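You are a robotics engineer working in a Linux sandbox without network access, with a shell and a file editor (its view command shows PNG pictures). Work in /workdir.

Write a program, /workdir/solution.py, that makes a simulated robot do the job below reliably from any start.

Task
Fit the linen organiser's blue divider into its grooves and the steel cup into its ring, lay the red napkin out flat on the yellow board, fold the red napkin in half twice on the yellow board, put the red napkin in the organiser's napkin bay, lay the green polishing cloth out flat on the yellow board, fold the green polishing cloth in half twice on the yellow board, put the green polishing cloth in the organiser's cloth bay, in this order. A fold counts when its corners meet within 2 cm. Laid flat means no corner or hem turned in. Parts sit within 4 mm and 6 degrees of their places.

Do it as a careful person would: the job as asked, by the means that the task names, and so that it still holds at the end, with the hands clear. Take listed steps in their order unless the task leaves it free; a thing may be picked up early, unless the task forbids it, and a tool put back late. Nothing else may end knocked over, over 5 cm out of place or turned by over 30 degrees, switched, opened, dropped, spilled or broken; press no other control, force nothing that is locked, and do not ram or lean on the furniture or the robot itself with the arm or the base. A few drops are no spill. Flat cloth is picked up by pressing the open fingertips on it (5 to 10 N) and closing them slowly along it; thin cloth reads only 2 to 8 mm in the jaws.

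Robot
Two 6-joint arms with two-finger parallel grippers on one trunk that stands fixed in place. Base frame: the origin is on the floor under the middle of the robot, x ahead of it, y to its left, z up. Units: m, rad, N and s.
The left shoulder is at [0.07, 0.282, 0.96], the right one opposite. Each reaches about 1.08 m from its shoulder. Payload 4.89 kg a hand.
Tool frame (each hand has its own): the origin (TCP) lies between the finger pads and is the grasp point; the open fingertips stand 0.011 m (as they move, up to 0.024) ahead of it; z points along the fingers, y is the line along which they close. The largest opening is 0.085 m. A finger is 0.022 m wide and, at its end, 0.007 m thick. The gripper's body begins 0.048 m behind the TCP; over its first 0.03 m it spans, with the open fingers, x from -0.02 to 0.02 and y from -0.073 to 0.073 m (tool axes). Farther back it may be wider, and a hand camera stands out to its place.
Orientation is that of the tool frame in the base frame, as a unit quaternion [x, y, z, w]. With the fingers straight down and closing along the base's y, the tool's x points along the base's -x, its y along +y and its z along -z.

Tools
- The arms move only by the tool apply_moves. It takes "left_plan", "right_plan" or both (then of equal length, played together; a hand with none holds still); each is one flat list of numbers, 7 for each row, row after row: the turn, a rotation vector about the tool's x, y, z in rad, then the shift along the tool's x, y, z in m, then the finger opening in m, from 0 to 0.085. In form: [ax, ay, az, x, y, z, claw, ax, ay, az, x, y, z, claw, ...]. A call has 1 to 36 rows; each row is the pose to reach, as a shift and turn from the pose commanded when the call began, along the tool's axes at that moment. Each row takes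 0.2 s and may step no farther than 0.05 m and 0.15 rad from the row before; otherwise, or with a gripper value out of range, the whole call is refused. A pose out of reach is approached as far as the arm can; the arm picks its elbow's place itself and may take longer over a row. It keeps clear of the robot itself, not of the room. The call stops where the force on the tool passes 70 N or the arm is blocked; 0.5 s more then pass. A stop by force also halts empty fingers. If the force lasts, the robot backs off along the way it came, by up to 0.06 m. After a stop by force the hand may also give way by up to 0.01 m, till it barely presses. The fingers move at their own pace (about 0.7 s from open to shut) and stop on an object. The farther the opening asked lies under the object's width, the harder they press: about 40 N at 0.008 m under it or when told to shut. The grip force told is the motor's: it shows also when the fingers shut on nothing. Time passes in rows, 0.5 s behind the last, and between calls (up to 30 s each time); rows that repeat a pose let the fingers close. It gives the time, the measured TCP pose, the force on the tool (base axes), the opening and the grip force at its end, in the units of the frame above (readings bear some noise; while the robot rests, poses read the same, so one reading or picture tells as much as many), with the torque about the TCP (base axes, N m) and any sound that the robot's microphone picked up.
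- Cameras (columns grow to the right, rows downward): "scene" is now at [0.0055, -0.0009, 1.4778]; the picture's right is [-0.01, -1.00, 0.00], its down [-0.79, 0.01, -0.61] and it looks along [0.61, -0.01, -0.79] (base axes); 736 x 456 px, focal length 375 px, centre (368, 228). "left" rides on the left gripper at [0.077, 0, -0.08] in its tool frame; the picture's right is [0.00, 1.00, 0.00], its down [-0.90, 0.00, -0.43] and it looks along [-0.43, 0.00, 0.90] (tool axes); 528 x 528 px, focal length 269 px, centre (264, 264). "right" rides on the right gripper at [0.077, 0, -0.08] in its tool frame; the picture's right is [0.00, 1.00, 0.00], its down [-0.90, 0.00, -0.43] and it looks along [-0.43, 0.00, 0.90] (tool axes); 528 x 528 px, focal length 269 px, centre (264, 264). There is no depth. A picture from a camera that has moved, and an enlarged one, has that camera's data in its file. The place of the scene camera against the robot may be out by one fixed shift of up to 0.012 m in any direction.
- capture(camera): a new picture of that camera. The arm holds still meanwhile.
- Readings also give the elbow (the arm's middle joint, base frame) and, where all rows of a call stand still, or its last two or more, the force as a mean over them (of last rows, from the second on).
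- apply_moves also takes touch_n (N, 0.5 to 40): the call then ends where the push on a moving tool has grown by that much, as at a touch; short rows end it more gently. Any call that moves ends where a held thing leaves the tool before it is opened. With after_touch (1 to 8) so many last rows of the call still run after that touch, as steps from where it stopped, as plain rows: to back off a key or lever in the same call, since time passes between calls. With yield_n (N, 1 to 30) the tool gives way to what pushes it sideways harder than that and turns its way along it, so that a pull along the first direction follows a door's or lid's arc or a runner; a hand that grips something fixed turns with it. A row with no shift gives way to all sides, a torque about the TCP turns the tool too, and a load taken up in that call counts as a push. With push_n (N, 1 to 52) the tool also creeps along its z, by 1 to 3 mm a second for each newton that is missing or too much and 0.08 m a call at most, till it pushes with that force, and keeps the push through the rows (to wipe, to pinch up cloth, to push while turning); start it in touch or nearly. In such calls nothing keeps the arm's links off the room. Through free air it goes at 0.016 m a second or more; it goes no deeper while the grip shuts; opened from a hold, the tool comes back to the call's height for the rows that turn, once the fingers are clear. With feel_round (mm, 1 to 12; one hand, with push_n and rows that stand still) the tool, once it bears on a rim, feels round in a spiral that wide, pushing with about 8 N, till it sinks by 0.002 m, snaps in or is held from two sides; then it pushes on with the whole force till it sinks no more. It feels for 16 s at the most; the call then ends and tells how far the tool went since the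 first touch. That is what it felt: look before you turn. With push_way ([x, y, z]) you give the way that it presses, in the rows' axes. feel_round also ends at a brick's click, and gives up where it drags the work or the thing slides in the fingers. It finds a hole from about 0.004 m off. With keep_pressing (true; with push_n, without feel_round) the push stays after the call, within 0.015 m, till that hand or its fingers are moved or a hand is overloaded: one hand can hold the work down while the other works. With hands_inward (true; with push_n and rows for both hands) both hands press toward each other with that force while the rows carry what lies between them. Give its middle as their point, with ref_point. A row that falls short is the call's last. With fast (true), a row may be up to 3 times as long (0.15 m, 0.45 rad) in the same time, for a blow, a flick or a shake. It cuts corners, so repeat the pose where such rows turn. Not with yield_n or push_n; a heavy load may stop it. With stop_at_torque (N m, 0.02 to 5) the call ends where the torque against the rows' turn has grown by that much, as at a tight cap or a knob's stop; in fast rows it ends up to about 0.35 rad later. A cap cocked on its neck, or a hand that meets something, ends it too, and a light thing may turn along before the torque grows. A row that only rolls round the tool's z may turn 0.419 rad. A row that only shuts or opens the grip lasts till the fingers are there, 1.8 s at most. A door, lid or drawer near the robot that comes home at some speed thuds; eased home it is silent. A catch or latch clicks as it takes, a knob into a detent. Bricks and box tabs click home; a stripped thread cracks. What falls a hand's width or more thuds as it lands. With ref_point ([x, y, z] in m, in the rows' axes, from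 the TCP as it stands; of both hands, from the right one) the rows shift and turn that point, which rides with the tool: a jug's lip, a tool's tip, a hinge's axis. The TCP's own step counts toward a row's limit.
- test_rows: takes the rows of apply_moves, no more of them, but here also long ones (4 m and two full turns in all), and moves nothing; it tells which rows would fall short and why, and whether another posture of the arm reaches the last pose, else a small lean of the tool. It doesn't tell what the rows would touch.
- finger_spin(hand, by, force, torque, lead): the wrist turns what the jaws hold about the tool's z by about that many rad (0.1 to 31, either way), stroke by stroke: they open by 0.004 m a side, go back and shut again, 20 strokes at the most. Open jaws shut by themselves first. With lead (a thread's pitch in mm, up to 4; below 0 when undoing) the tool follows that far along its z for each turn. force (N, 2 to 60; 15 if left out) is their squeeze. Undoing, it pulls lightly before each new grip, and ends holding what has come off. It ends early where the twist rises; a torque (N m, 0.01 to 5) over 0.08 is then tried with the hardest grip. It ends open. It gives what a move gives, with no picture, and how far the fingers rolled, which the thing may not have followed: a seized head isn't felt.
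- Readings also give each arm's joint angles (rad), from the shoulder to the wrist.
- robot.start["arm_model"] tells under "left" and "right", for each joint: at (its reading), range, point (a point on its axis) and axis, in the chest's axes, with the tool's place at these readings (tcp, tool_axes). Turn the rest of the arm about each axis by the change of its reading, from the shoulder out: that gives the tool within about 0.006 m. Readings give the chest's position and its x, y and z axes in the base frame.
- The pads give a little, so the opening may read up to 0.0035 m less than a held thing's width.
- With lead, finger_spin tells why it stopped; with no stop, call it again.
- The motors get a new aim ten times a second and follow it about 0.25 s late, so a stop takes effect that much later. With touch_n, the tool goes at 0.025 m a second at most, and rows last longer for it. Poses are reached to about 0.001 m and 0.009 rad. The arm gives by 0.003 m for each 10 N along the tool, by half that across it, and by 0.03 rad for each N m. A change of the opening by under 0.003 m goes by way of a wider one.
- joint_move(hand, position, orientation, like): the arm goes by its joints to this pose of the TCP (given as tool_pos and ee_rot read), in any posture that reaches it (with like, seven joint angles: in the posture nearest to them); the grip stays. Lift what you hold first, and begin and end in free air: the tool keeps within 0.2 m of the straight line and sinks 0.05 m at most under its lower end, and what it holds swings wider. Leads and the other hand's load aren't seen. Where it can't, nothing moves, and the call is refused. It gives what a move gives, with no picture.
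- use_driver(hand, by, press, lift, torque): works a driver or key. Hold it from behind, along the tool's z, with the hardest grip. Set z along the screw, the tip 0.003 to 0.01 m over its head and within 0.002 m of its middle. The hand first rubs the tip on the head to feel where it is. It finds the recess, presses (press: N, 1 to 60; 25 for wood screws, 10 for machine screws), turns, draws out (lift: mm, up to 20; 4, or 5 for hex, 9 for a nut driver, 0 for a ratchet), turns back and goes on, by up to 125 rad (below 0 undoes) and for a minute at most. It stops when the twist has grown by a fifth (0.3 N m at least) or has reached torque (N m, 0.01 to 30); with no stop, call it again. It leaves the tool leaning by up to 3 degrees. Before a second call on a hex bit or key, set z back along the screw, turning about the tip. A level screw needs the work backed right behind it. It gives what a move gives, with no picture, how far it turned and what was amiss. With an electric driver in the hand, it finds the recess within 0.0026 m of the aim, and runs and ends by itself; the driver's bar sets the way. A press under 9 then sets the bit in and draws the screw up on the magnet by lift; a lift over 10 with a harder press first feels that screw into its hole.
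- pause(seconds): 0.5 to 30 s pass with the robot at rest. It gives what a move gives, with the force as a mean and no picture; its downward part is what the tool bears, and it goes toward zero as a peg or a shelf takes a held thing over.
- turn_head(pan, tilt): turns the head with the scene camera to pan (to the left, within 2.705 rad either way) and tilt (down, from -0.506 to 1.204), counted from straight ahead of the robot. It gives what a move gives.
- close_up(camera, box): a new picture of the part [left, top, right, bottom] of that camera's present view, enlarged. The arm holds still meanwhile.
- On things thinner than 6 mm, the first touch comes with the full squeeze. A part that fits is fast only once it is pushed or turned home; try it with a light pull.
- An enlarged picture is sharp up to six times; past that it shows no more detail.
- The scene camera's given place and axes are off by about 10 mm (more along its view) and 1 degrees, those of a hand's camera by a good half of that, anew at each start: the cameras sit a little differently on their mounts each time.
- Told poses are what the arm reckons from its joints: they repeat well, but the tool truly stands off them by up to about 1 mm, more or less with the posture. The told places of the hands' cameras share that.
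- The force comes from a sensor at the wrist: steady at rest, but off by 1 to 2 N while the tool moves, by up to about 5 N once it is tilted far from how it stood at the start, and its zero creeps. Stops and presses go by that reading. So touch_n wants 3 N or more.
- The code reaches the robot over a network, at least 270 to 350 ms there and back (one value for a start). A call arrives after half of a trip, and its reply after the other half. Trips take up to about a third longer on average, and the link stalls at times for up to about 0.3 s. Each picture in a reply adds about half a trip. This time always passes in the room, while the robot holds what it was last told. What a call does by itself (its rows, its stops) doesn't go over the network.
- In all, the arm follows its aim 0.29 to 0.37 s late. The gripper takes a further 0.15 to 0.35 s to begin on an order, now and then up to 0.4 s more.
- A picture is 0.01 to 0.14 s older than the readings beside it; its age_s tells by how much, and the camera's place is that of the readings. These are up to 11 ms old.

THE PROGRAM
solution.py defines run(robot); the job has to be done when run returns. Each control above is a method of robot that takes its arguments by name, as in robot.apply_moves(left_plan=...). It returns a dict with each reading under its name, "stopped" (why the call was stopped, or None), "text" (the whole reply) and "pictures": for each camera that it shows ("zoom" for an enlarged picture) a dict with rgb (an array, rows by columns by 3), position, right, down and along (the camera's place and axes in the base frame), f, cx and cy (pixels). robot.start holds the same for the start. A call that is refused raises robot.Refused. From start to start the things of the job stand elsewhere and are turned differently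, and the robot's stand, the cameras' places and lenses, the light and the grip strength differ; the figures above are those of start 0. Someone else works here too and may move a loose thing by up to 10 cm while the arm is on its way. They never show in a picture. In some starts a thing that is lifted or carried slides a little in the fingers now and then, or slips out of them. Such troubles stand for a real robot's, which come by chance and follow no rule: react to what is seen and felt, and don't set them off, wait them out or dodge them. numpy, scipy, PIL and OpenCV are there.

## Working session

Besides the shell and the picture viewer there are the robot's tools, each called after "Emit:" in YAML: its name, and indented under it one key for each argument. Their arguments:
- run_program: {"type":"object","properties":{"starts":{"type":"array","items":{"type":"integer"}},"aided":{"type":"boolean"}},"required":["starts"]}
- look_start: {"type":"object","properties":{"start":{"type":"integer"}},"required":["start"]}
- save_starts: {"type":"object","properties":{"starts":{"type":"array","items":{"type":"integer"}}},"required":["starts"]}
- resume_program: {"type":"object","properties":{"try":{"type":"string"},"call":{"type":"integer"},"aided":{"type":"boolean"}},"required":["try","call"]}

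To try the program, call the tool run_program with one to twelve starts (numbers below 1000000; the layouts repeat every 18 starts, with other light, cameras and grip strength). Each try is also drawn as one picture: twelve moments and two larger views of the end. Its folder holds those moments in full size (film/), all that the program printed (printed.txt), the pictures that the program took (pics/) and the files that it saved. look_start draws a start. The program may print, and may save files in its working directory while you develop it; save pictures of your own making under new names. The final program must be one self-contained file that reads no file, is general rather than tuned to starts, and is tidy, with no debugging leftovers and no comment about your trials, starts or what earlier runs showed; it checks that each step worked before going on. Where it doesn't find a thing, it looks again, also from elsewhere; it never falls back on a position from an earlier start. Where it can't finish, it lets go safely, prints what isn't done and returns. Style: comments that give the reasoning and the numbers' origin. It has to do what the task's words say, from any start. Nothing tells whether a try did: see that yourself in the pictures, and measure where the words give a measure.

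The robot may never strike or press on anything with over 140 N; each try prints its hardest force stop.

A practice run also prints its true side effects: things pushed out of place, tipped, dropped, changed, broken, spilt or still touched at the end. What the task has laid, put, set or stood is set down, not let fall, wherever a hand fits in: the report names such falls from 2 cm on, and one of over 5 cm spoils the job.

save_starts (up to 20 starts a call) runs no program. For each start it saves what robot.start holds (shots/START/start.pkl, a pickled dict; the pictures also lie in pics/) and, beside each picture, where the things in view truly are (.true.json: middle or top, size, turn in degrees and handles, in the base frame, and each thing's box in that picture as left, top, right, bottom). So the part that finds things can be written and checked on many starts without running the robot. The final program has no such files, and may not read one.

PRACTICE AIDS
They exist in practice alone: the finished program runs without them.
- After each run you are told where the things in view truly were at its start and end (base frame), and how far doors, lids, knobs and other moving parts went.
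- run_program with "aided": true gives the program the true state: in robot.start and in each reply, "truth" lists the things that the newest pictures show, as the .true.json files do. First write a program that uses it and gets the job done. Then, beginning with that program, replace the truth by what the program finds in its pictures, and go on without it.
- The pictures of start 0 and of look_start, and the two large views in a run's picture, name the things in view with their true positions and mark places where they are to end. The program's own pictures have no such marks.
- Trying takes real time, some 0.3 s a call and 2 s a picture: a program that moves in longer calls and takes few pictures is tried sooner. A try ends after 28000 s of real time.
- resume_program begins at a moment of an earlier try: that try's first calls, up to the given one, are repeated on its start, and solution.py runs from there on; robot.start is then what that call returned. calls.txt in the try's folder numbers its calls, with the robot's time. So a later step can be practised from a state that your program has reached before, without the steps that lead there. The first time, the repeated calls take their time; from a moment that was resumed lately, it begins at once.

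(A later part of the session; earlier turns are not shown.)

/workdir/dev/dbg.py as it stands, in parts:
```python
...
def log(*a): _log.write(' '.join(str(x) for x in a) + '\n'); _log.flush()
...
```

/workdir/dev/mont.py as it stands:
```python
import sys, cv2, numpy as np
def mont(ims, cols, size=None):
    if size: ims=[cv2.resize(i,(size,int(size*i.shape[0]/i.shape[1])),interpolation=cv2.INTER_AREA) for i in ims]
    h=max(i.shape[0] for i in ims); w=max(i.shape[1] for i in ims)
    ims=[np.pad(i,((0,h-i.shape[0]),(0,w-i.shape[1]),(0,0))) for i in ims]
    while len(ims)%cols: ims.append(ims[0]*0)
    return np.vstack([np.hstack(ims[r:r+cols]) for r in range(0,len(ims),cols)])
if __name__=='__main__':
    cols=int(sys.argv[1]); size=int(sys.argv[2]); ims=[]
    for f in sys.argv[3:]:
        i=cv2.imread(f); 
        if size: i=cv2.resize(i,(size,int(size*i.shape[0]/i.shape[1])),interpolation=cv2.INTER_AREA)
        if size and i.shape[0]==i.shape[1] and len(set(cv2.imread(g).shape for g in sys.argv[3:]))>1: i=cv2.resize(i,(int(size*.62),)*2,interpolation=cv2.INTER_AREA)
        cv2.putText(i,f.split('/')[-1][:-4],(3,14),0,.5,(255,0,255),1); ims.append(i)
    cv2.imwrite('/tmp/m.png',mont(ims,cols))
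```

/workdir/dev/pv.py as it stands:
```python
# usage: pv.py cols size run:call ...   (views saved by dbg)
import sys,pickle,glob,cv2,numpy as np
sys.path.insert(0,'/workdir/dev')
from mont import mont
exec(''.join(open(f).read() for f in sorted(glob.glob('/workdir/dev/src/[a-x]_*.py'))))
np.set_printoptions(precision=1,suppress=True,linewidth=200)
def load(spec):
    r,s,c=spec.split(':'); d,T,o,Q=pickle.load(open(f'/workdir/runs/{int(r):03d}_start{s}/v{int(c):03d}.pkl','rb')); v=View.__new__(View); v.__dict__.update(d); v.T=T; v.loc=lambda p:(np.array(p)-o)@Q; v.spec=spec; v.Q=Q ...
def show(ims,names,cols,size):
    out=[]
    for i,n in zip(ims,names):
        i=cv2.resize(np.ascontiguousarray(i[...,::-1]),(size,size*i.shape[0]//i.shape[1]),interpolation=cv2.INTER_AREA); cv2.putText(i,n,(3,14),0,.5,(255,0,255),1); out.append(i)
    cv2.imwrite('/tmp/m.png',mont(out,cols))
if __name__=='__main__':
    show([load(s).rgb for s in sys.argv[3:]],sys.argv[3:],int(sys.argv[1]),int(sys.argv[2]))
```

Emit:
run_program:
  starts: [126,127,128,129,131,133,134,135,137,138,141,142]
  aided: true

```text
start 126: the program ran to its end; ended at 425 s after 175 calls; force stops 0; side effects: none; picture: runs/038_start126/film.png
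truly, at the start (base frame, m): divider middle [0.856, 0.049, 0.773], turned -47.0 degrees; straw cup middle [0.77, 0.16, 0.775], turned 129.0 degrees; red napkin middle [0.476, 0.061, 0.739], its own corners [[0.304, 0.094, 0.717], [0.448, -0.091, 0.698], [0.644, 0.02, 0.747], [0.512, 0.231, 0.741]], 100% lying open; yellow board top [0.721, -0.081, 0.744], turned -45.0 degrees; organiser's napkin bay top [0.87, -0.3, 0.745], turned -45.0 degrees; green polishing cloth middle [0.612, 0.219, 0.739], its own corners [[0.43, 0.203, 0.715], [0.611, 0.035, 0.745], [0.792, 0.225, 0.741], [0.616, 0.388, 0.709]], 100% lying open; organiser's cloth bay top [0.993, -0.177, 0.745], turned -45.0 degrees; measure leaflet middle [0.956, 0.459, 0.873], turned 45.0 degrees
truly, at the end (base frame, m): divider middle [0.932, -0.238, 0.772], turned -45.0 degrees; straw cup middle [0.952, -0.052, 0.78], turned 118.0 degrees; red napkin middle [0.728, -0.076, 0.745], its own corners [[0.547, -0.088, 0.745], [0.735, -0.247, 0.745], [0.895, -0.073, 0.746], [0.718, 0.095, 0.745]], 98% lying open; yellow board top [0.721, -0.081, 0.744], turned -45.0 degrees; organiser's napkin bay top [0.87, -0.3, 0.745], turned -45.0 degrees; green polishing cloth middle [0.611, 0.218, 0.738], its own corners [[0.432, 0.2, 0.712], [0.608, 0.034, 0.741], [0.791, 0.222, 0.741], [0.615, 0.388, 0.71]], 99% lying open; organiser's cloth bay top [0.993, -0.177, 0.745], turned -45.0 degrees; divider rest middle [0.868, 0.036, 0.75], turned -48.0 degrees; valve spring middle [1.004, 0.099, 0.763], turned 135.0 degrees; linen organiser middle [0.91, -0.217, 0.757], turned -45.0 degrees; drying board middle [1.064, 0.095, 0.756], turned 45.0 degrees; plunger middle [1.061, 0.156, 0.777], turned 135.0 degrees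; chamber seal middle [1.121, 0.095, 0.761], turned 135.0 degrees

start 127: the program ran to its end; ended at 603 s after 217 calls; force stops 0; side effects: none; picture: runs/038_start127/film.png
truly, at the start (base frame, m): divider middle [0.868, 0.121, 0.773], turned -44.0 degrees; straw cup middle [0.769, 0.215, 0.775], turned 140.0 degrees; red napkin middle [0.487, 0.099, 0.738], its own corners [[0.322, 0.108, 0.701], [0.502, -0.064, 0.709], [0.659, 0.104, 0.745], [0.476, 0.273, 0.741]], 96% lying open; yellow board top [0.721, -0.01, 0.744], turned -45.0 degrees; organiser's napkin bay top [0.87, -0.229, 0.745], turned -45.0 degrees; green polishing cloth middle [0.625, 0.293, 0.74], its own corners [[0.435, 0.277, 0.734], [0.632, 0.109, 0.747], [0.806, 0.306, 0.741], [0.618, 0.464, 0.711]], 100% lying open; organiser's cloth bay top [0.993, -0.106, 0.745], turned -45.0 degrees
truly, at the end (base frame, m): divider middle [0.934, -0.168, 0.772], turned -45.0 degrees; straw cup middle [0.953, 0.019, 0.78], turned 146.0 degrees; red napkin middle [0.87, -0.235, 0.756], its own corners [[0.916, -0.226, 0.746], [0.947, -0.232, 0.746], [0.953, -0.232, 0.747], [0.916, -0.249, 0.746]], 23% lying open; yellow board top [0.721, -0.01, 0.744], turned -45.0 degrees; organiser's napkin bay top [0.871, -0.229, 0.745], turned -45.0 degrees; green polishing cloth middle [0.734, -0.014, 0.746], its own corners [[0.549, -0.032, 0.745], [0.722, -0.173, 0.745], [0.909, -0.006, 0.745], [0.716, 0.166, 0.745]], 96% lying open; organiser's cloth bay top [0.994, -0.105, 0.745], turned -45.0 degrees; linen organiser middle [0.912, -0.146, 0.757], turned -45.0 degrees; divider rest middle [0.882, 0.107, 0.75], turned -45.0 degrees; drying board middle [1.064, 0.166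, 0.756], turned 45.0 degrees; plunger middle [1.061, 0.226, 0.777], turned 135.0 degrees

start 128: the program ran to its end; ended at 646 s after 235 calls; force stops 0; side effects: none; picture: runs/038_start128/film.png
truly, at the start (base frame, m): divider middle [0.832, 0.082, 0.773], turned -40.0 degrees; straw cup middle [0.745, 0.177, 0.775], turned 142.0 degrees; red napkin middle [0.439, 0.084, 0.739], its own corners [[0.259, 0.099, 0.727], [0.435, -0.075, 0.702], [0.61, 0.069, 0.748], [0.449, 0.258, 0.741]], 100% lying open; yellow board top [0.686, -0.045, 0.744], turned -45.0 degrees; organiser's napkin bay top [0.834, -0.264, 0.745], turned -45.0 degrees; green polishing cloth middle [0.578, 0.249, 0.739], its own corners [[0.409, 0.26, 0.698], [0.542, 0.069, 0.741], [0.756, 0.22, 0.741], [0.603, 0.429, 0.732]], 100% lying open; organiser's cloth bay top [0.957, -0.141, 0.745], turned -45.0 degrees
truly, at the end (base frame, m): divider middle [0.897, -0.203, 0.772], turned -45.0 degrees; straw cup middle [0.916, -0.017, 0.78], turned 135.0 degrees; red napkin middle [0.844, -0.279, 0.753], its own corners [[0.905, -0.28, 0.746], [0.922, -0.275, 0.75], [0.917, -0.257, 0.746], [0.904, -0.272, 0.749]], 27% lying open; yellow board top [0.686, -0.045, 0.744], turned -45.0 degrees; organiser's napkin bay top [0.835, -0.264, 0.745], turned -45.0 degrees; green polishing cloth middle [0.684, -0.044, 0.745], its own corners [[0.499, -0.06, 0.745], [0.669, -0.203, 0.745], [0.857, -0.038, 0.745], [0.667, 0.136, 0.745]], 96% lying open; organiser's cloth bay top [0.958, -0.141, 0.745], turned -45.0 degrees; linen organiser middle [0.875, -0.182, 0.757], turned -45.0 degrees; divider rest middle [0.852, 0.058, 0.75], turned -43.0 degrees; drying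 board middle [1.029, 0.131, 0.756], turned 45.0 degrees; plunger middle [1.025, 0.191, 0.777], turned 135.0 degrees; chamber seal middle [1.085, 0.131, 0.761], turned 135.0 degrees

start 129: the program ran to its end; ended at 603 s after 221 calls; force stops 0; side effects: none; picture: runs/038_start129/film.png
truly, at the start (base frame, m): divider middle [0.796, 0.122, 0.773], turned -44.0 degrees; straw cup middle [0.684, 0.228, 0.775], turned 147.0 degrees; red napkin middle [0.421, 0.115, 0.74], its own corners [[0.251, 0.095, 0.709], [0.443, -0.061, 0.74], [0.592, 0.143, 0.746], [0.39, 0.287, 0.74]], 100% lying open; yellow board top [0.651, -0.01, 0.744], turned -45.0 degrees; organiser's napkin bay top [0.799, -0.229, 0.745], turned -45.0 degrees; green polishing cloth middle [0.553, 0.311, 0.738], its own corners [[0.377, 0.292, 0.707], [0.549, 0.128, 0.742], [0.733, 0.314, 0.741], [0.562, 0.476, 0.703]], 98% lying open; organiser's cloth bay top [0.922, -0.106, 0.745], turned -45.0 degrees; linen organiser middle [0.84, -0.147, 0.757], turned -45.0 degrees; divider rest middle [0.796, 0.122, 0.75], turned -44.0 degrees; measure leaflet middle [0.885, 0.529, 0.873], turned 45.0 degrees
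truly, at the end (base frame, m): divider middle [0.861, -0.167, 0.772], turned -45.0 degrees; straw cup middle [0.88, 0.016, 0.78], turned 148.0 degrees; red napkin middle [0.795, -0.248, 0.754], its own corners [[0.802, -0.326, 0.746], [0.789, -0.287, 0.745], [0.89, -0.231, 0.748], [0.869, -0.231, 0.746]], 31% lying open; yellow board top [0.651, -0.01, 0.744], turned -45.0 degrees; organiser's napkin bay top [0.799, -0.229, 0.745], turned -45.0 degrees; green polishing cloth middle [0.659, -0.014, 0.745], its own corners [[0.474, -0.018, 0.745], [0.652, -0.193, 0.745], [0.832, -0.01, 0.746], [0.653, 0.168, 0.745]], 100% lying open; organiser's cloth bay top [0.922, -0.106, 0.745], turned -45.0 degrees; linen organiser middle [0.84, -0.147, 0.757], turned -45.0 degrees; divider rest middle [0.796, 0.122, 0.75], turned -44.0 degrees; valve spring middle [0.933, 0.17, 0.763], turned 135.0 degrees; drying board middle [0.993, 0.166, 0.756], turned 45.0 degrees; plunger middle [0.99, 0.226, 0.777], turned 135.0 degrees

start 131: the program ran to its end; ended at 588 s after 211 calls; force stops 0; side effects: none; picture: runs/038_start131/film.png
truly, at the start (base frame, m): divider middle [0.833, -0.058, 0.773], turned -44.0 degrees; straw cup middle [0.792, 0.057, 0.775], turned -61.0 degrees; red napkin middle [0.436, -0.057, 0.739], its own corners [[0.256, -0.037, 0.73], [0.433, -0.208, 0.694], [0.607, -0.079, 0.748], [0.452, 0.116, 0.741]], 100% lying open; yellow board top [0.686, -0.187, 0.744], turned -45.0 degrees; organiser's napkin bay top [0.834, -0.406, 0.745], turned -45.0 degrees; green polishing cloth middle [0.574, 0.106, 0.74], its own corners [[0.385, 0.086, 0.733], [0.585, -0.077, 0.747], [0.754, 0.123, 0.741], [0.567, 0.275, 0.708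]], 100% lying open; organiser's cloth bay top [0.957, -0.283, 0.745], turned -45.0 degrees; linen organiser middle [0.875, -0.324, 0.757], turned -45.0 degrees; divider rest middle [0.833, -0.058, 0.75], turned -44.0 degrees
truly, at the end (base frame, m): divider middle [0.897, -0.345, 0.772], turned -45.0 degrees; straw cup middle [0.917, -0.16, 0.78], turned -77.0 degrees; red napkin middle [0.834, -0.415, 0.751], its own corners [[0.895, -0.424, 0.746], [0.909, -0.45, 0.746], [0.92, -0.402, 0.757], [0.905, -0.407, 0.746]], 30% lying open; yellow board top [0.686, -0.187, 0.744], turned -45.0 degrees; organiser's napkin bay top [0.835, -0.406, 0.745], turned -45.0 degrees; green polishing cloth middle [0.694, -0.187, 0.746], its own corners [[0.509, -0.195, 0.745], [0.674, -0.347, 0.745], [0.869, -0.188, 0.745], [0.685, -0.006, 0.745]], 96% lying open; organiser's cloth bay top [0.958, -0.283, 0.745], turned -45.0 degrees; divider rest middle [0.833, -0.058, 0.75], turned -44.0 degrees; linen organiser middle [0.875, -0.324, 0.757], turned -45.0 degrees; valve spring middle [0.969, -0.007, 0.763], turned 135.0 degrees; drying board middle [1.029, -0.011, 0.756], turned 45.0 degrees; plunger middle [1.025, 0.049, 0.777], turned 135.0 degrees

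start 133: the program ran to its end; ended at 416 s after 170 calls; force stops 0; side effects: none; picture: runs/038_start133/film.png
truly, at the start (base frame, m): divider middle [0.829, -0.052, 0.773], turned -42.0 degrees; straw cup middle [0.739, 0.035, 0.775], turned 137.0 degrees; red napkin middle [0.437, -0.04, 0.739], its own corners [[0.266, -0.015, 0.711], [0.409, -0.199, 0.705], [0.606, -0.074, 0.749], [0.467, 0.133, 0.741]], 100% lying open; yellow board top [0.686, -0.187, 0.744], turned -45.0 degrees; organiser's napkin bay top [0.834, -0.406, 0.745], turned -45.0 degrees; green polishing cloth middle [0.591, 0.119, 0.74], its own corners [[0.413, 0.13, 0.707], [0.561, -0.063, 0.742], [0.771, 0.095, 0.741], [0.61, 0.292, 0.717]], 100% lying open; organiser's cloth bay top [0.957, -0.283, 0.745], turned -45.0 degrees; linen organiser middle [0.875, -0.324, 0.757], turned -45.0 degrees; divider rest middle [0.829, -0.052, 0.75], turned -42.0 degrees; measure leaflet middle [0.92, 0.353, 0.873], turned 45.0 degrees
truly, at the end (base frame, m): divider middle [0.896, -0.344, 0.772], turned -45.0 degrees; straw cup middle [0.916, -0.159, 0.78], turned 129.0 degrees; red napkin middle [0.697, -0.179, 0.745], its own corners [[0.516, -0.185, 0.745], [0.699, -0.35, 0.745], [0.863, -0.182, 0.746], [0.692, -0.006, 0.745]], 100% lying open; yellow board top [0.686, -0.187, 0.744], turned -45.0 degrees; organiser's napkin bay top [0.834, -0.406, 0.745], turned -45.0 degrees; green polishing cloth middle [0.591, 0.118, 0.739], its own corners [[0.414, 0.13, 0.706], [0.56, -0.063, 0.743], [0.77, 0.094, 0.741], [0.611, 0.291, 0.717]], 100% lying open; organiser's cloth bay top [0.957, -0.283, 0.745], turned -45.0 degrees; divider rest middle [0.851, -0.076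, 0.75], turned -45.0 degrees; valve spring middle [0.969, -0.007, 0.763], turned 135.0 degrees; linen organiser middle [0.875, -0.324, 0.757], turned -45.0 degrees; drying board middle [1.029, -0.011, 0.756], turned 45.0 degrees; plunger middle [1.025, 0.049, 0.777], turned 135.0 degrees

start 134: the program ran to its end; ended at 436 s after 183 calls; force stops 0; side effects: none; picture: runs/038_start134/film.png
truly, at the start (base frame, m): divider middle [0.911, 0.092, 0.773], turned -51.0 degrees; straw cup middle [0.788, 0.189, 0.775], turned 136.0 degrees; red napkin middle [0.517, 0.116, 0.74], its own corners [[0.341, 0.119, 0.717], [0.5, -0.06, 0.739], [0.69, 0.106, 0.741], [0.527, 0.288, 0.729]], 100% lying open; yellow board top [0.757, -0.045, 0.744], turned -45.0 degrees; organiser's napkin bay top [0.905, -0.264, 0.745], turned -45.0 degrees; green polishing cloth middle [0.656, 0.266, 0.739], its own corners [[0.473, 0.259, 0.716], [0.647, 0.082, 0.742], [0.837, 0.263, 0.741], [0.666, 0.436, 0.71]], 100% lying open; organiser's cloth bay top [1.028, -0.141, 0.745], turned -45.0 degrees
truly, at the end (base frame, m): divider middle [0.967, -0.204, 0.772], turned -45.0 degrees; straw cup middle [0.987, -0.018, 0.78], turned 111.0 degrees; red napkin middle [0.764, -0.044, 0.746], its own corners [[0.585, -0.046, 0.745], [0.76, -0.217, 0.745], [0.927, -0.05, 0.747], [0.765, 0.129, 0.745]], 97% lying open; yellow board top [0.757, -0.045, 0.744], turned -45.0 degrees; organiser's napkin bay top [0.905, -0.264, 0.745], turned -45.0 degrees; green polishing cloth middle [0.695, 0.239, 0.741], its own corners [[0.507, 0.271, 0.741], [0.663, 0.063, 0.748], [0.871, 0.203, 0.741], [0.725, 0.418, 0.741]], 100% lying open; organiser's cloth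 bay top [1.028, -0.141, 0.745], turned -45.0 degrees; divider rest middle [0.912, 0.093, 0.75], turned -51.0 degrees; valve spring middle [1.039, 0.134, 0.763], turned 135.0 degrees; linen organiser middle [0.946, -0.182, 0.757], turned -45.0 degrees; drying board middle [1.1, 0.131, 0.756], turned 45.0 degrees; plunger middle [1.096, 0.191, 0.777], turned 135.0 degrees

start 135: the program ran to its end; ended at 448 s after 174 calls; force stops 0; side effects: none; picture: runs/038_start135/film.png
truly, at the start (base frame, m): divider middle [0.881, 0.128, 0.773], turned -49.0 degrees; straw cup middle [0.762, 0.244, 0.775], turned 134.0 degrees; red napkin middle [0.473, 0.136, 0.74], its own corners [[0.292, 0.144, 0.733], [0.462, -0.035, 0.721], [0.646, 0.126, 0.746], [0.481, 0.31, 0.736]], 100% lying open; yellow board top [0.721, -0.01, 0.744], turned -45.0 degrees; organiser's napkin bay top [0.87, -0.229, 0.745], turned -45.0 degrees; green polishing cloth middle [0.612, 0.293, 0.739], its own corners [[0.424, 0.276, 0.73], [0.62, 0.11, 0.745], [0.792, 0.307, 0.741], [0.611, 0.458, 0.703]], 99% lying open; organiser's cloth bay top [0.993, -0.106, 0.745], turned -45.0 degrees; measure leaflet middle [0.956, 0.529, 0.873], turned 45.0 degrees
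truly, at the end (base frame, m): divider middle [0.933, -0.168, 0.772], turned -45.0 degrees; straw cup middle [0.953, 0.016, 0.78], turned 135.0 degrees; red napkin middle [0.737, -0.023, 0.746], its own corners [[0.557, -0.011, 0.745], [0.723, -0.19, 0.745], [0.844, -0.005, 0.745], [0.746, 0.141, 0.745]], 92% lying open; yellow board top [0.721, -0.01, 0.744], turned -45.0 degrees; organiser's napkin bay top [0.871, -0.23, 0.745], turned -45.0 degrees; green polishing cloth middle [0.638, 0.283, 0.741], its own corners [[0.447, 0.29, 0.738], [0.628, 0.103, 0.747], [0.818, 0.272, 0.741], [0.644, 0.464, 0.734]], 100% lying open; organiser's cloth bay top [0.994, -0.107, 0.745], turned -45.0 degrees; linen organiser middle [0.911, -0.148, 0.757], turned -45.0 degrees; divider rest middle [0.88, 0.128, 0.75], turned -48.0 degrees; drying board middle [1.064, 0.166, 0.756], turned 45.0 degrees; plunger middle [1.061, 0.226, 0.777], turned 135.0 degrees

start 137: the program ran to its end; ended at 549 s after 198 calls; force stops 0; side effects: none; picture: runs/038_start137/film.png
truly, at the start (base frame, m): divider middle [0.793, -0.017, 0.773], turned -44.0 degrees; straw cup middle [0.706, 0.089, 0.775], turned 134.0 degrees; red napkin middle [0.441, -0.019, 0.741], its own corners [[0.259, -0.011, 0.741], [0.426, -0.196, 0.739], [0.615, -0.029, 0.745], [0.447, 0.156, 0.741]], 100% lying open; yellow board top [0.651, -0.151, 0.744], turned -45.0 degrees; organiser's napkin bay top [0.799, -0.371, 0.745], turned -45.0 degrees; green polishing cloth middle [0.555, 0.155, 0.74], its own corners [[0.375, 0.159, 0.711], [0.534, -0.028, 0.742], [0.734, 0.139, 0.741], [0.565, 0.329, 0.718]], 100% lying open; organiser's cloth bay top [0.922, -0.247, 0.745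], turned -45.0 degrees; measure leaflet middle [0.885, 0.388, 0.873], turned 45.0 degrees; divider rest middle [0.793, -0.017, 0.75], turned -44.0 degrees; valve spring middle [0.933, 0.028, 0.763], turned 135.0 degrees; linen organiser middle [0.84, -0.288, 0.757], turned -45.0 degrees; plunger middle [0.99, 0.085, 0.777], turned 135.0 degrees
truly, at the end (base frame, m): divider middle [0.863, -0.309, 0.772], turned -45.0 degrees; straw cup middle [0.882, -0.123, 0.78], turned 123.0 degrees; red napkin middle [0.811, -0.373, 0.754], its own corners [[0.856, -0.354, 0.746], [0.888, -0.382, 0.75], [0.885, -0.358, 0.746], [0.878, -0.349, 0.746]], 27% lying open; yellow board top [0.651, -0.151, 0.744], turned -45.0 degrees; organiser's napkin bay top [0.8, -0.37, 0.745], turned -45.0 degrees; green polishing cloth middle [0.92, -0.251, 0.757], its own corners [[0.97, -0.23, 0.747], [1.002, -0.273, 0.747], [1.01, -0.238, 0.746], [0.948, -0.231, 0.746]], 27% lying open; organiser's cloth bay top [0.923, -0.247, 0.745], turned -45.0 degrees; linen organiser middle [0.84, -0.288, 0.757], turned -45.0 degrees

start 138: the program ran to its end; ended at 407 s after 168 calls; force stops 0; side effects: none; picture: runs/038_start138/film.png
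truly, at the start (base frame, m): divider middle [0.795, 0.131, 0.773], turned -45.0 degrees; straw cup middle [0.759, 0.242, 0.775], turned -103.0 degrees; red napkin middle [0.402, 0.125, 0.739], its own corners [[0.22, 0.147, 0.735], [0.391, -0.031, 0.699], [0.573, 0.101, 0.748], [0.421, 0.298, 0.741]], 100% lying open; yellow board top [0.651, -0.01, 0.744], turned -45.0 degrees; organiser's napkin bay top [0.799, -0.229, 0.745], turned -45.0 degrees; green polishing cloth middle [0.574, 0.277, 0.741], its own corners [[0.384, 0.278, 0.742], [0.566, 0.093, 0.749], [0.756, 0.274, 0.741], [0.573, 0.459, 0.736]], 100% lying open; organiser's cloth bay top [0.922, -0.106, 0.745], turned -45.0 degrees; measure leaflet middle [0.885, 0.529, 0.873], turned 45.0 degrees; divider rest middle [0.795, 0.131, 0.75], turned -45.0 degrees; linen organiser middle [0.84, -0.147, 0.757], turned -45.0 degrees; plunger middle [0.99, 0.226, 0.777], turned 135.0 degrees
truly, at the end (base frame, m): divider middle [0.86, -0.168, 0.772], turned -45.0 degrees; straw cup middle [0.88, 0.016, 0.78], turned -100.0 degrees; red napkin middle [0.655, -0.007, 0.746], its own corners [[0.473, -0.014, 0.745], [0.663, -0.174, 0.745], [0.822, -0.01, 0.751], [0.65, 0.16, 0.745]], 95% lying open; yellow board top [0.651, -0.01, 0.744], turned -45.0 degrees; green polishing cloth middle [0.574, 0.277, 0.741], its own corners [[0.384, 0.278, 0.741], [0.566, 0.093, 0.748], [0.756, 0.274, 0.741], [0.573, 0.459, 0.736]], 100% lying open; divider rest middle [0.773, 0.108, 0.75], turned -45.0 degrees; linen organiser middle [0.839, -0.147, 0.757], turned -45.0 degrees

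start 141: the program ran to its end; ended at 437 s after 173 calls; force stops 0; side effects: none; picture: runs/038_start141/film.png
truly, at the start (base frame, m): divider middle [0.795, 0.131, 0.773], turned -45.0 degrees; straw cup middle [0.694, 0.227, 0.775], turned 135.0 degrees; red napkin middle [0.384, 0.131, 0.737], its own corners [[0.214, 0.138, 0.705], [0.395, -0.032, 0.708], [0.556, 0.133, 0.741], [0.382, 0.298, 0.719]], 96% lying open; yellow board top [0.651, -0.01, 0.744], turned -45.0 degrees; organiser's napkin bay top [0.799, -0.229, 0.745], turned -45.0 degrees; green polishing cloth middle [0.533, 0.282, 0.739], its own corners [[0.35, 0.28, 0.715], [0.519, 0.098, 0.742], [0.713, 0.275, 0.741], [0.541, 0.46, 0.722]], 100% lying open; organiser's cloth bay top [0.922, -0.106, 0.745], turned -45.0 degrees; divider rest middle [0.795, 0.131, 0.75], turned -45.0 degrees; linen organiser middle [0.84, -0.147, 0.757], turned -45.0 degrees; measure leaflet middle [0.885, 0.529, 0.873], turned 45.0 degrees
truly, at the end (base frame, m): divider middle [0.861, -0.167, 0.772], turned -45.0 degrees; straw cup middle [0.881, 0.016, 0.78], turned 138.0 degrees; red napkin middle [0.649, -0.031, 0.746], its own corners [[0.477, -0.042, 0.745], [0.672, -0.158, 0.745], [0.811, -0.035, 0.746], [0.649, 0.138, 0.745]], 85% lying open; yellow board top [0.651, -0.01, 0.744], turned -45.0 degrees; organiser's napkin bay top [0.799, -0.229, 0.745], turned -45.0 degrees; green polishing cloth middle [0.563, 0.267, 0.741], its own corners [[0.377, 0.305, 0.735], [0.526, 0.091, 0.741], [0.738, 0.225, 0.741], [0.6, 0.445, 0.741]], 100% lying open; organiser's cloth bay top [0.922, -0.106, 0.745], turned -45.0 degrees; divider rest middle [0.807, 0.12, 0.75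], turned -45.0 degrees; linen organiser middle [0.84, -0.147, 0.757], turned -45.0 degrees; drying board middle [0.993, 0.166, 0.756], turned 45.0 degrees; plunger middle [0.99, 0.226, 0.777], turned 135.0 degrees

start 142: the program ran to its end; ended at 450 s after 190 calls; force stops 0; side effects: none; picture: runs/038_start142/film.png
truly, at the start (base frame, m): divider middle [0.761, 0.025, 0.773], turned -43.0 degrees; straw cup middle [0.657, 0.113, 0.775], turned 131.0 degrees; red napkin middle [0.361, 0.035, 0.739], its own corners [[0.179, 0.032, 0.733], [0.358, -0.141, 0.731], [0.534, 0.035, 0.741], [0.358, 0.208, 0.73]], 100% lying open; yellow board top [0.615, -0.116, 0.744], turned -45.0 degrees; organiser's napkin bay top [0.764, -0.335, 0.745], turned -45.0 degrees; green polishing cloth middle [0.511, 0.171, 0.741], its own corners [[0.32, 0.162, 0.739], [0.511, -0.013, 0.747], [0.692, 0.177, 0.741], [0.503, 0.351, 0.73]], 100% lying open; organiser's cloth bay top [0.887, -0.212, 0.745], turned -45.0 degrees; measure leaflet middle [0.849, 0.423, 0.873], turned 45.0 degrees; divider rest middle [0.761, 0.025, 0.75], turned -43.0 degrees; valve spring middle [0.898, 0.064, 0.763], turned 135.0 degrees; plunger middle [0.955, 0.12, 0.777], turned 135.0 degrees; linen organiser middle [0.804, -0.253, 0.757], turned -45.0 degrees; drying board middle [0.958, 0.06, 0.756], turned 45.0 degrees
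truly, at the end (base frame, m): divider middle [0.826, -0.274, 0.772], turned -45.0 degrees; straw cup middle [0.845, -0.088, 0.78], turned 126.0 degrees; red napkin middle [0.605, -0.105, 0.745], its own corners [[0.43, -0.122, 0.745], [0.615, -0.28, 0.745], [0.769, -0.093, 0.749], [0.589, 0.067, 0.745]], 100% lying open; yellow board top [0.615, -0.116, 0.744], turned -45.0 degrees; organiser's napkin bay top [0.764, -0.335, 0.745], turned -45.0 degrees; green polishing cloth middle [0.557, 0.146, 0.741], its own corners [[0.368, 0.169, 0.741], [0.532, -0.027, 0.746], [0.735, 0.117, 0.741], [0.58, 0.325, 0.741]], 100% lying open; organiser's cloth bay top [0.887, -0.212, 0.745], turned -45.0 degrees; linen organiser middle [0.804, -0.253, 0.757], turned -45.0 degrees; divider rest middle [0.774, 0.011, 0.75], turned -42.0 degrees; chamber seal middle [0.958, 0.004, 0.761], turned 135.0 degrees; drying board middle [0.958, 0.06, 0.756], turned 45.0 degrees; plunger middle [0.955, 0.12, 0.777], turned 135.0 degrees; chamber seal middle [1.015, 0.06, 0.761], turned 135.0 degrees
```

```bash
cd /workdir; cat > dev/res.sh <<'EOF'
#!/bin/bash
cd /workdir; for d in runs/$(printf %03d $1)_*; do echo "== $d"; grep -a "^RES\|PRINT\|TEXT\|False\|put_back\|free_cup\|stretch\|Error\|Unfinished" $d/log.txt | grep -av "as much as\|find_cup" | cut -c1-${2:-130}; done
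EOF
chmod +x dev/res.sh; dev/res.sh 38
```

```text
== runs/038_start126
     c68 TEXT left hand out of reach, approached as far as the arm can: row 19 (row 19: the arm is stretched; short by 0.004 m and
     c72 TEXT left hand out of reach, approached as far as the arm can: row 3 (row 3: joint 3 at its end (1 is at the shoulder); s
 166 c72 free_cup [-134.0,204.0,0.0] -> None
 322 c133 stretch [-118.0,-126.0,0.0,127.0,-105.0,0.0,116.0,123.0,0.0,-124.0,120.0,0.0] 0.25 -> None
 340 c140 stretch [-118.0,-123.0,0.0,126.0,-103.0,0.0,114.0,130.0,0.0,-125.0,122.0,0.0] 0.25 -> None
 357 c147 stretch [-117.0,-122.0,0.0,126.0,-106.0,0.0,115.0,126.0,0.0,-125.0,123.0,0.0] 0.25 -> None
 374 c154 stretch [-116.0,-125.0,0.0,125.0,-107.0,0.0,115.0,127.0,0.0,-126.0,120.0,0.0] 0.25 -> None
 391 c161 stretch [-116.0,-126.0,0.0,125.0,-107.0,0.0,113.0,128.0,0.0,-125.0,120.0,0.0] 0.25 -> None
 408 c168 stretch [-116.0,-127.0,0.0,125.0,-108.0,0.0,115.0,126.0,0.0,-126.0,119.0,0.0] 0.25 -> None
 425 c175 stretch [-116.0,-126.0,0.0,126.0,-105.0,0.0,114.0,129.0,0.0,-126.0,121.0,0.0] 0.25 -> None
RES  call last):
    raise Unfinished(f'the {colour} cloth would not lie flat on the board')
<run_path>.Unfinished: the red cloth would not lie flat on the board
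== runs/038_start127
 168 c70 free_cup [-126.0,193.0,0.0] -> None
RES red flat c112 249 350 top 3
RES red f1 c123 5 6 top 19
RES red f2 c134 49 -14,-3 14,12 15,15 -15,-24 top 41
RES red bay c145 41 -18,-6 8,12 12,16 -2,-22 top 37
 487 c174 stretch [-110.0,-155.0,0.0,129.0,-115.0,0.0,126.0,131.0,0.0,-126.0,111.0,0.0] 0.26 -> None
 506 c181 stretch [-110.0,-156.0,0.0,131.0,-114.0,0.0,123.0,131.0,0.0,-129.0,109.0,0.0] 0.26 -> None
 546 c196 stretch [-105.0,-136.0,0.0,129.0,-112.0,0.0,125.0,134.0,0.0,-126.0,119.0,0.0] 0.26 -> None
 565 c203 stretch [-104.0,-135.0,0.0,129.0,-111.0,0.0,126.0,134.0,0.0,-125.0,119.0,0.0] 0.26 -> None
 584 c210 stretch [-103.0,-135.0,0.0,130.0,-111.0,0.0,127.0,135.0,0.0,-125.0,118.0,0.0] 0.26 -> None
 603 c217 stretch [-102.0,-136.0,0.0,130.0,-112.0,0.0,126.0,135.0,0.0,-126.0,117.0,0.0] 0.26 -> None
RES all last):
    raise Unfinished(f'the {colour} cloth would not lie flat on the board')
<run_path>.Unfinished: the green cloth would not lie flat on the board
== runs/038_start128
 168 c72 free_cup [-115.0,198.0,0.0] -> None
RES red flat c131 245 347 top 7
RES red f1 c142 2 9 top 16
RES red f2 c153 30 -12,-13 15,0 6,11 -10,2 top 26
RES red bay c164 26 1,-11 10,4 -6,13 -5,-6 top 35
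 534 c193 stretch [-108.0,-143.0,0.0,123.0,-122.0,0.0,129.0,128.0,0.0,-124.0,118.0,0.0] 0.26 -> None
 552 c200 stretch [-108.0,-142.0,0.0,126.0,-121.0,0.0,129.0,125.0,0.0,-124.0,117.0,0.0] 0.26 -> None
 571 c207 stretch [-111.0,-140.0,0.0,124.0,-121.0,0.0,128.0,123.0,0.0,-127.0,116.0,0.0] 0.26 -> None
 590 c214 stretch [-112.0,-141.0,0.0,123.0,-121.0,0.0,127.0,123.0,0.0,-127.0,116.0,0.0] 0.26 -> None
 608 c221 stretch [-113.0,-141.0,0.0,122.0,-120.0,0.0,125.0,122.0,0.0,-129.0,115.0,0.0] 0.26 -> None
 627 c228 stretch [-116.0,-140.0,0.0,119.0,-120.0,0.0,121.0,124.0,0.0,-131.0,116.0,0.0] 0.26 -> None
 646 c235 stretch [-119.0,-141.0,0.0,115.0,-120.0,0.0,116.0,125.0,0.0,-137.0,115.0,0.0] 0.26 -> None
RES all last):
    raise Unfinished(f'the {colour} cloth would not lie flat on the board')
<run_path>.Unfinished: the green cloth would not lie flat on the board
== runs/038_start129
 172 c73 free_cup [-145.0,192.0,0.0] -> None
RES red flat c115 249 352 top 3
RES red f1 c126 62 64 top 16
RES red f2 c137 121 9,-64 7,-44 -1,57 -15,51 top 28
RES red bay c148 130 15,-66 -21,-47 10,64 -4,49 top 31
 490 c177 stretch [-122.0,-128.0,0.0,111.0,-118.0,0.0,130.0,128.0,0.0,-117.0,128.0,0.0] 0.26 -> None
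 528 c192 stretch [-118.0,-133.0,0.0,128.0,-124.0,0.0,124.0,129.0,0.0,-124.0,121.0,0.0] 0.26 -> None
 546 c199 stretch [-113.0,-131.0,0.0,133.0,-122.0,0.0,127.0,130.0,0.0,-120.0,122.0,0.0] 0.26 -> None
 584 c214 stretch [-123.0,-128.0,0.0,124.0,-125.0,0.0,125.0,126.0,0.0,-124.0,124.0,0.0] 0.26 -> None
 603 c221 stretch [-122.0,-129.0,0.0,124.0,-125.0,0.0,124.0,125.0,0.0,-125.0,124.0,0.0] 0.26 -> None
RES all last):
    raise Unfinished(f'the {colour} cloth would not lie flat on the board')
<run_path>.Unfinished: the green cloth would not lie flat on the board
== runs/038_start131
     c32 TEXT left hand out of reach, approached as far as the arm can: row 11 (row 11: joint 3 at its end (1 is at the shoulder);
RES red flat c105 241 344 top 8
RES red f1 c116 2 6 top 16
RES red f2 c127 48 15,-18 16,-13 -12,22 -19,9 top 23
RES red bay c138 50 -6,-11 22,-19 -4,22 -11,8 top 24
 472 c167 stretch [-106.0,-141.0,0.0,123.0,-116.0,0.0,124.0,129.0,0.0,-125.0,113.0,0.0] 0.26 -> None
 491 c174 stretch [-105.0,-139.0,0.0,128.0,-116.0,0.0,126.0,127.0,0.0,-124.0,112.0,0.0] 0.26 -> None
 510 c181 stretch [-102.0,-139.0,0.0,131.0,-115.0,0.0,126.0,127.0,0.0,-125.0,112.0,0.0] 0.26 -> None
 548 c196 stretch [-117.0,-126.0,0.0,117.0,-118.0,0.0,124.0,124.0,0.0,-126.0,123.0,0.0] 0.26 -> None
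 567 c203 stretch [-116.0,-125.0,0.0,118.0,-118.0,0.0,128.0,123.0,0.0,-122.0,124.0,0.0] 0.26 -> None
RES all last):
    raise Unfinished(f'the {colour} cloth would not lie flat on the board')
<run_path>.Unfinished: the green cloth would not lie flat on the board
== runs/038_start133
     c33 TEXT left hand out of reach, approached as far as the arm can: row 11 (row 11: joint 3 at its end (1 is at the shoulder);
     c70 TEXT left hand out of reach, approached as far as the arm can: row 17 (row 17: joint 3 at its end (1 is at the shoulder);
     c74 TEXT left hand out of reach, approached as far as the arm can: row 2 (row 2: joint 3 at its end (1 is at the shoulder); s
 172 c74 free_cup [-119.0,193.0,0.0] -> None
     c75 TEXT left hand out of reach, approached as far as the arm can: row 1 (row 1: joint 3 at its end (1 is at the shoulder); s
 316 c129 stretch [-121.0,-126.0,0.0,125.0,-110.0,0.0,115.0,123.0,0.0,-128.0,122.0,0.0] 0.25 -> None
 334 c136 stretch [-120.0,-126.0,0.0,123.0,-110.0,0.0,115.0,124.0,0.0,-129.0,122.0,0.0] 0.25 -> None
 351 c143 stretch [-121.0,-123.0,0.0,124.0,-104.0,0.0,115.0,129.0,0.0,-129.0,125.0,0.0] 0.25 -> None
 380 c156 stretch [-122.0,-126.0,0.0,123.0,-115.0,0.0,120.0,117.0,0.0,-122.0,122.0,0.0] 0.25 -> None
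 398 c163 stretch [-120.0,-123.0,0.0,123.0,-110.0,0.0,121.0,123.0,0.0,-122.0,125.0,0.0] 0.25 -> None
 416 c170 stretch [-120.0,-119.0,0.0,122.0,-108.0,0.0,120.0,126.0,0.0,-123.0,128.0,0.0] 0.25 -> None
RES  call last):
    raise Unfinished(f'the {colour} cloth would not lie flat on the board')
<run_path>.Unfinished: the red cloth would not lie flat on the board
== runs/038_start134
     c81 TEXT left hand out of reach, approached as far as the arm can: row 18 (row 18: joint 3 at its end (1 is at the shoulder);
     c85 TEXT left hand out of reach, approached as far as the arm can: row 1 (row 1: joint 3 at its end (1 is at the shoulder); s
 189 c85 free_cup [-143.0,188.0,0.0] -> None
     c86 TEXT left hand out of reach, approached as far as the arm can: row 1 (row 1: joint 3 at its end (1 is at the shoulder); s
 339 c142 stretch [-112.0,-131.0,0.0,134.0,-106.0,0.0,119.0,122.0,0.0,-120.0,116.0,0.0] 0.25 -> None
 355 c149 stretch [-111.0,-127.0,0.0,133.0,-105.0,0.0,120.0,128.0,0.0,-120.0,120.0,0.0] 0.25 -> None
 372 c156 stretch [-111.0,-125.0,0.0,131.0,-103.0,0.0,120.0,130.0,0.0,-120.0,122.0,0.0] 0.25 -> None
 402 c169 stretch [-121.0,-125.0,0.0,123.0,-114.0,0.0,121.0,121.0,0.0,-119.0,122.0,0.0] 0.25 -> None
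 419 c176 stretch [-121.0,-123.0,0.0,124.0,-116.0,0.0,121.0,118.0,0.0,-118.0,124.0,0.0] 0.25 -> None
 436 c183 stretch [-118.0,-123.0,0.0,123.0,-120.0,0.0,122.0,115.0,0.0,-117.0,124.0,0.0] 0.25 -> None
RES  call last):
    raise Unfinished(f'the {colour} cloth would not lie flat on the board')
<run_path>.Unfinished: the red cloth would not lie flat on the board
== runs/038_start135
 169 c71 free_cup [-151.0,208.0,0.0] -> None
     c105 TEXT stopped in row 4 (left hand): the held thing left the tool; the commanded pose is now the measured one
 379 c146 stretch [-128.0,-117.0,0.0,117.0,-130.0,0.0,98.0,114.0,0.0,-99.0,131.0,0.0] 0.25 -> None
 429 c167 stretch [-122.0,-122.0,0.0,117.0,-123.0,0.0,102.0,113.0,0.0,-97.0,123.0,0.0] 0.25 -> None
 448 c174 stretch [-118.0,-122.0,0.0,128.0,-120.0,0.0,97.0,116.0,0.0,-104.0,122.0,0.0] 0.25 -> None
RES  call last):
    raise Unfinished(f'the {colour} cloth would not lie flat on the board')
<run_path>.Unfinished: the red cloth would not lie flat on the board
== runs/038_start137
     c73 TEXT left hand out of reach, approached as far as the arm can: row 2 (row 2: joint 3 at its end (1 is at the shoulder); s
 165 c73 free_cup [-131.0,209.0,0.0] -> None
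     c74 TEXT left hand out of reach, approached as far as the arm can: row 1 (row 1: joint 3 at its end (1 is at the shoulder); s
RES red flat c115 249 352 top 2
RES red f1 c126 3 2 top 15
RES red f2 c137 47 -18,-13 26,-11 4,11 -13,13 top 26
     c146 TEXT stopped in row 2 (right hand): the held thing left the tool; the commanded pose is now the measured one
RES red bay c148 43 -19,-10 23,-7 4,8 -7,9 top 31
RES gre flat c164 257 364 top 3
RES gre f1 c175 2 14 top 17
RES gre f2 c186 30 -14,-8 15,-4 6,15 -7,-2 top 32
RES gre bay c197 68 -18,0 35,-8 16,23 -33,-16 top 37
== runs/038_start138
 168 c72 free_cup [-100.0,254.0,0.0] -> None
 321 c133 stretch [-120.0,-114.0,0.0,123.0,-81.0,0.0,112.0,125.0,0.0,-121.0,69.0,0.0] 0.25 -> None
 339 c140 stretch [-119.0,-131.0,0.0,124.0,-108.0,0.0,121.0,118.0,0.0,-121.0,114.0,0.0] 0.25 -> None
 356 c147 stretch [-119.0,-128.0,0.0,123.0,-107.0,0.0,120.0,121.0,0.0,-121.0,117.0,0.0] 0.25 -> None
 374 c154 stretch [-119.0,-125.0,0.0,123.0,-103.0,0.0,121.0,125.0,0.0,-119.0,121.0,0.0] 0.25 -> None
 392 c161 stretch [-120.0,-121.0,0.0,123.0,-101.0,0.0,121.0,127.0,0.0,-119.0,124.0,0.0] 0.25 -> None
RES  call last):
    raise Unfinished(f'the {colour} cloth would not lie flat on the board')
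<run_path>.Unfinished: the red cloth would not lie flat on the board
== runs/038_start141
 167 c72 free_cup [-137.0,198.0,0.0] -> None
 324 c129 stretch [-91.0,-143.0,0.0,108.0,-97.0,0.0,121.0,127.0,0.0,-123.0,101.0,0.0] 0.25 -> None
 361 c144 stretch [-104.0,-139.0,0.0,110.0,-88.0,0.0,117.0,130.0,0.0,-126.0,105.0,0.0] 0.25 -> None
 400 c159 stretch [-99.0,-135.0,0.0,98.0,-107.0,0.0,119.0,118.0,0.0,-117.0,111.0,0.0] 0.25 -> None
 418 c166 stretch [-107.0,-135.0,0.0,103.0,-102.0,0.0,124.0,121.0,0.0,-117.0,110.0,0.0] 0.25 -> None
 437 c173 stretch [-106.0,-136.0,0.0,107.0,-94.0,0.0,125.0,122.0,0.0,-116.0,109.0,0.0] 0.25 -> None
RES  call last):
    raise Unfinished(f'the {colour} cloth would not lie flat on the board')
<run_path>.Unfinished: the red cloth would not lie flat on the board
== runs/038_start142
 161 c72 free_cup [-131.0,191.0,0.0] -> None
     c89 TEXT stopped in row 8 (right hand): the held thing left the tool; the commanded pose is now the measured one
 341 c148 stretch [-122.0,-133.0,0.0,124.0,-115.0,0.0,112.0,127.0,0.0,-110.0,113.0,0.0] 0.25 -> None
 359 c155 stretch [-124.0,-134.0,0.0,120.0,-119.0,0.0,109.0,127.0,0.0,-111.0,112.0,0.0] 0.25 -> None
 377 c162 stretch [-117.0,-133.0,0.0,121.0,-114.0,0.0,99.0,125.0,0.0,-111.0,112.0,0.0] 0.25 -> None
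 395 c169 stretch [-127.0,-133.0,0.0,118.0,-117.0,0.0,107.0,124.0,0.0,-110.0,113.0,0.0] 0.25 -> None
 414 c176 stretch [-126.0,-133.0,0.0,118.0,-118.0,0.0,103.0,125.0,0.0,-111.0,112.0,0.0] 0.25 -> None
 432 c183 stretch [-124.0,-135.0,0.0,120.0,-116.0,0.0,104.0,126.0,0.0,-111.0,112.0,0.0] 0.25 -> None
 450 c190 stretch [-120.0,-134.0,0.0,117.0,-114.0,0.0,94.0,125.0,0.0,-112.0,110.0,0.0] 0.25 -> None
RES  call last):
    raise Unfinished(f'the {colour} cloth would not lie flat on the board')
<run_path>.Unfinished: the red cloth would not lie flat on the board
```

```bash
cd /workdir; grep -a "seen\|TRUE  \|pinch\|lift_hem\|slide" runs/038_start126/log.txt | cut -c1-150 | head -18; grep -a "seen\|TRUE  gre\|pinch\|lift_hem\|slide" runs/038_start127/log.txt | cut -c1-150 | sed -n 12,24p
python3 dev/pv.py 4 400 $(grep -a seen runs/038_start126/log.txt | awk '{print "38:126:" substr($2,2)}' | head -4) $(grep -a seen runs/038_start127/log.txt | awk '{print "38:127:" substr($2,2)}' | sed -n 4,11p)
```

```text
 237 c105 seen -399,-165 -173,-174 -127,19 -377,0
     TRUE  red -419,-171,-27 -186,-199,-46 -126,17,3 -369,73,-3 top 3 open 1.0 | 01,23: 236 249 03,12: 250 230 02,13: 349 331
 256 c109 pinch True r 2.0 l 2.0
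 268 c112 lift_hem ([-170.0,-135.0,-4.0] [-167.0,-60.0,-4.0]) -> None
 274 c115 seen -259,-177 -63,-177 -48,1 -282,2
     TRUE  red -294,-191,-49 -61,-183,-48 -46,3,1 -292,24,-4 top 14 open 0.85 | 01,23: 234 247 03,12: 220 194 02,13: 319 314
 289 c119 slide {right:([99.0,28.5,0.0] 0.08407)} -> None
 293 c121 seen -103,-132 138,-97 116,127 -124,114
     TRUE  red -105,-133,1 139,-99,1 120,128,1 -126,116,1 top 13 open 0.97 | 01,23: 246 246 03,12: 250 228 02,13: 345 341
 306 c126 slide {left:([-100.0,0.0,0.0] -0.09124)} -> None
 312 c129 seen -118,-126 127,-105 116,123 -124,120
     TRUE  red -121,-127,1 128,-107,1 118,123,3 -126,123,1 top 14 open 0.98 | 01,23: 249 244 03,12: 250 231 02,13: 346 342
 322 c133 slide {right:([4.1,-103.9,0.0] -0.04966) left:([-3.6,109.9,0.0] 0.02335)} -> None
 329 c136 seen -118,-123 126,-103 114,130 -125,122
     TRUE  red -119,-124,1 128,-106,1 118,131,2 -126,126,1 top 14 open 0.99 | 01,23: 248 244 03,12: 250 236 02,13: 348 343
 340 c140 slide {right:([3.5,-100.4,0.0] -0.04206) left:([-5.0,113.4,0.0] 0.006268)} -> None
 346 c143 seen -117,-122 126,-106 115,126 -125,123
     TRUE  red -118,-124,1 128,-108,1 118,128,2 -127,127,1 top 15 open 0.98 | 01,23: 247 245 03,12: 250 236 02,13: 345 346
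     TRUE  gre -405,2,-10 -148,21,2 -163,283,-3 -407,264,-32 top 2 open 1.0 | 01,23: 258 247 03,12: 263 262 02,13: 371 357
 414 c152 slide {left:([-293.7,-105.0,0.0] -0.06174)} -> None
 419 c154 seen -415,-148 -157,-143 -161,122 -403,128
     TRUE  gre -412,-142,-14 -154,-137,-1 -156,126,-3 -411,121,-18 top 2 open 1.0 | 01,23: 258 255 03,12: 263 263 02,13: 370 364
 439 c158 pinch True r 2.3 l 2.3
 450 c161 lift_hem ([-167.0,-120.0,-4.0] [-168.0,105.0,-4.0]) -> None
 457 c164 seen -284,-160 -65,-129 -72,119 -323,99
     TRUE  gre -300,-158,-3 -81,-133,1 -68,121,1 -322,104,-3 top 15 open 0.97 | 01,23: 221 254 03,12: 263 255 02,13: 363 339
 471 c168 slide {right:([99.3,0.9,0.0] -0.02822)} -> None
 476 c170 seen -110,-155 129,-115 126,131 -126,111
     TRUE  gre -103,-147,1 113,-119,1 129,134,1 -129,115,1 top 15 open 0.97 | 01,23: 218 258 03,12: 264 254 02,13: 365 336
 487 c174 slide {left:([-106.4,-20.6,0.0] 0.06152) right:([115.9,6.6,0.0] 0.1094)} -> None
 495 c177 seen -110,-156 131,-114 123,131 -129,109
```

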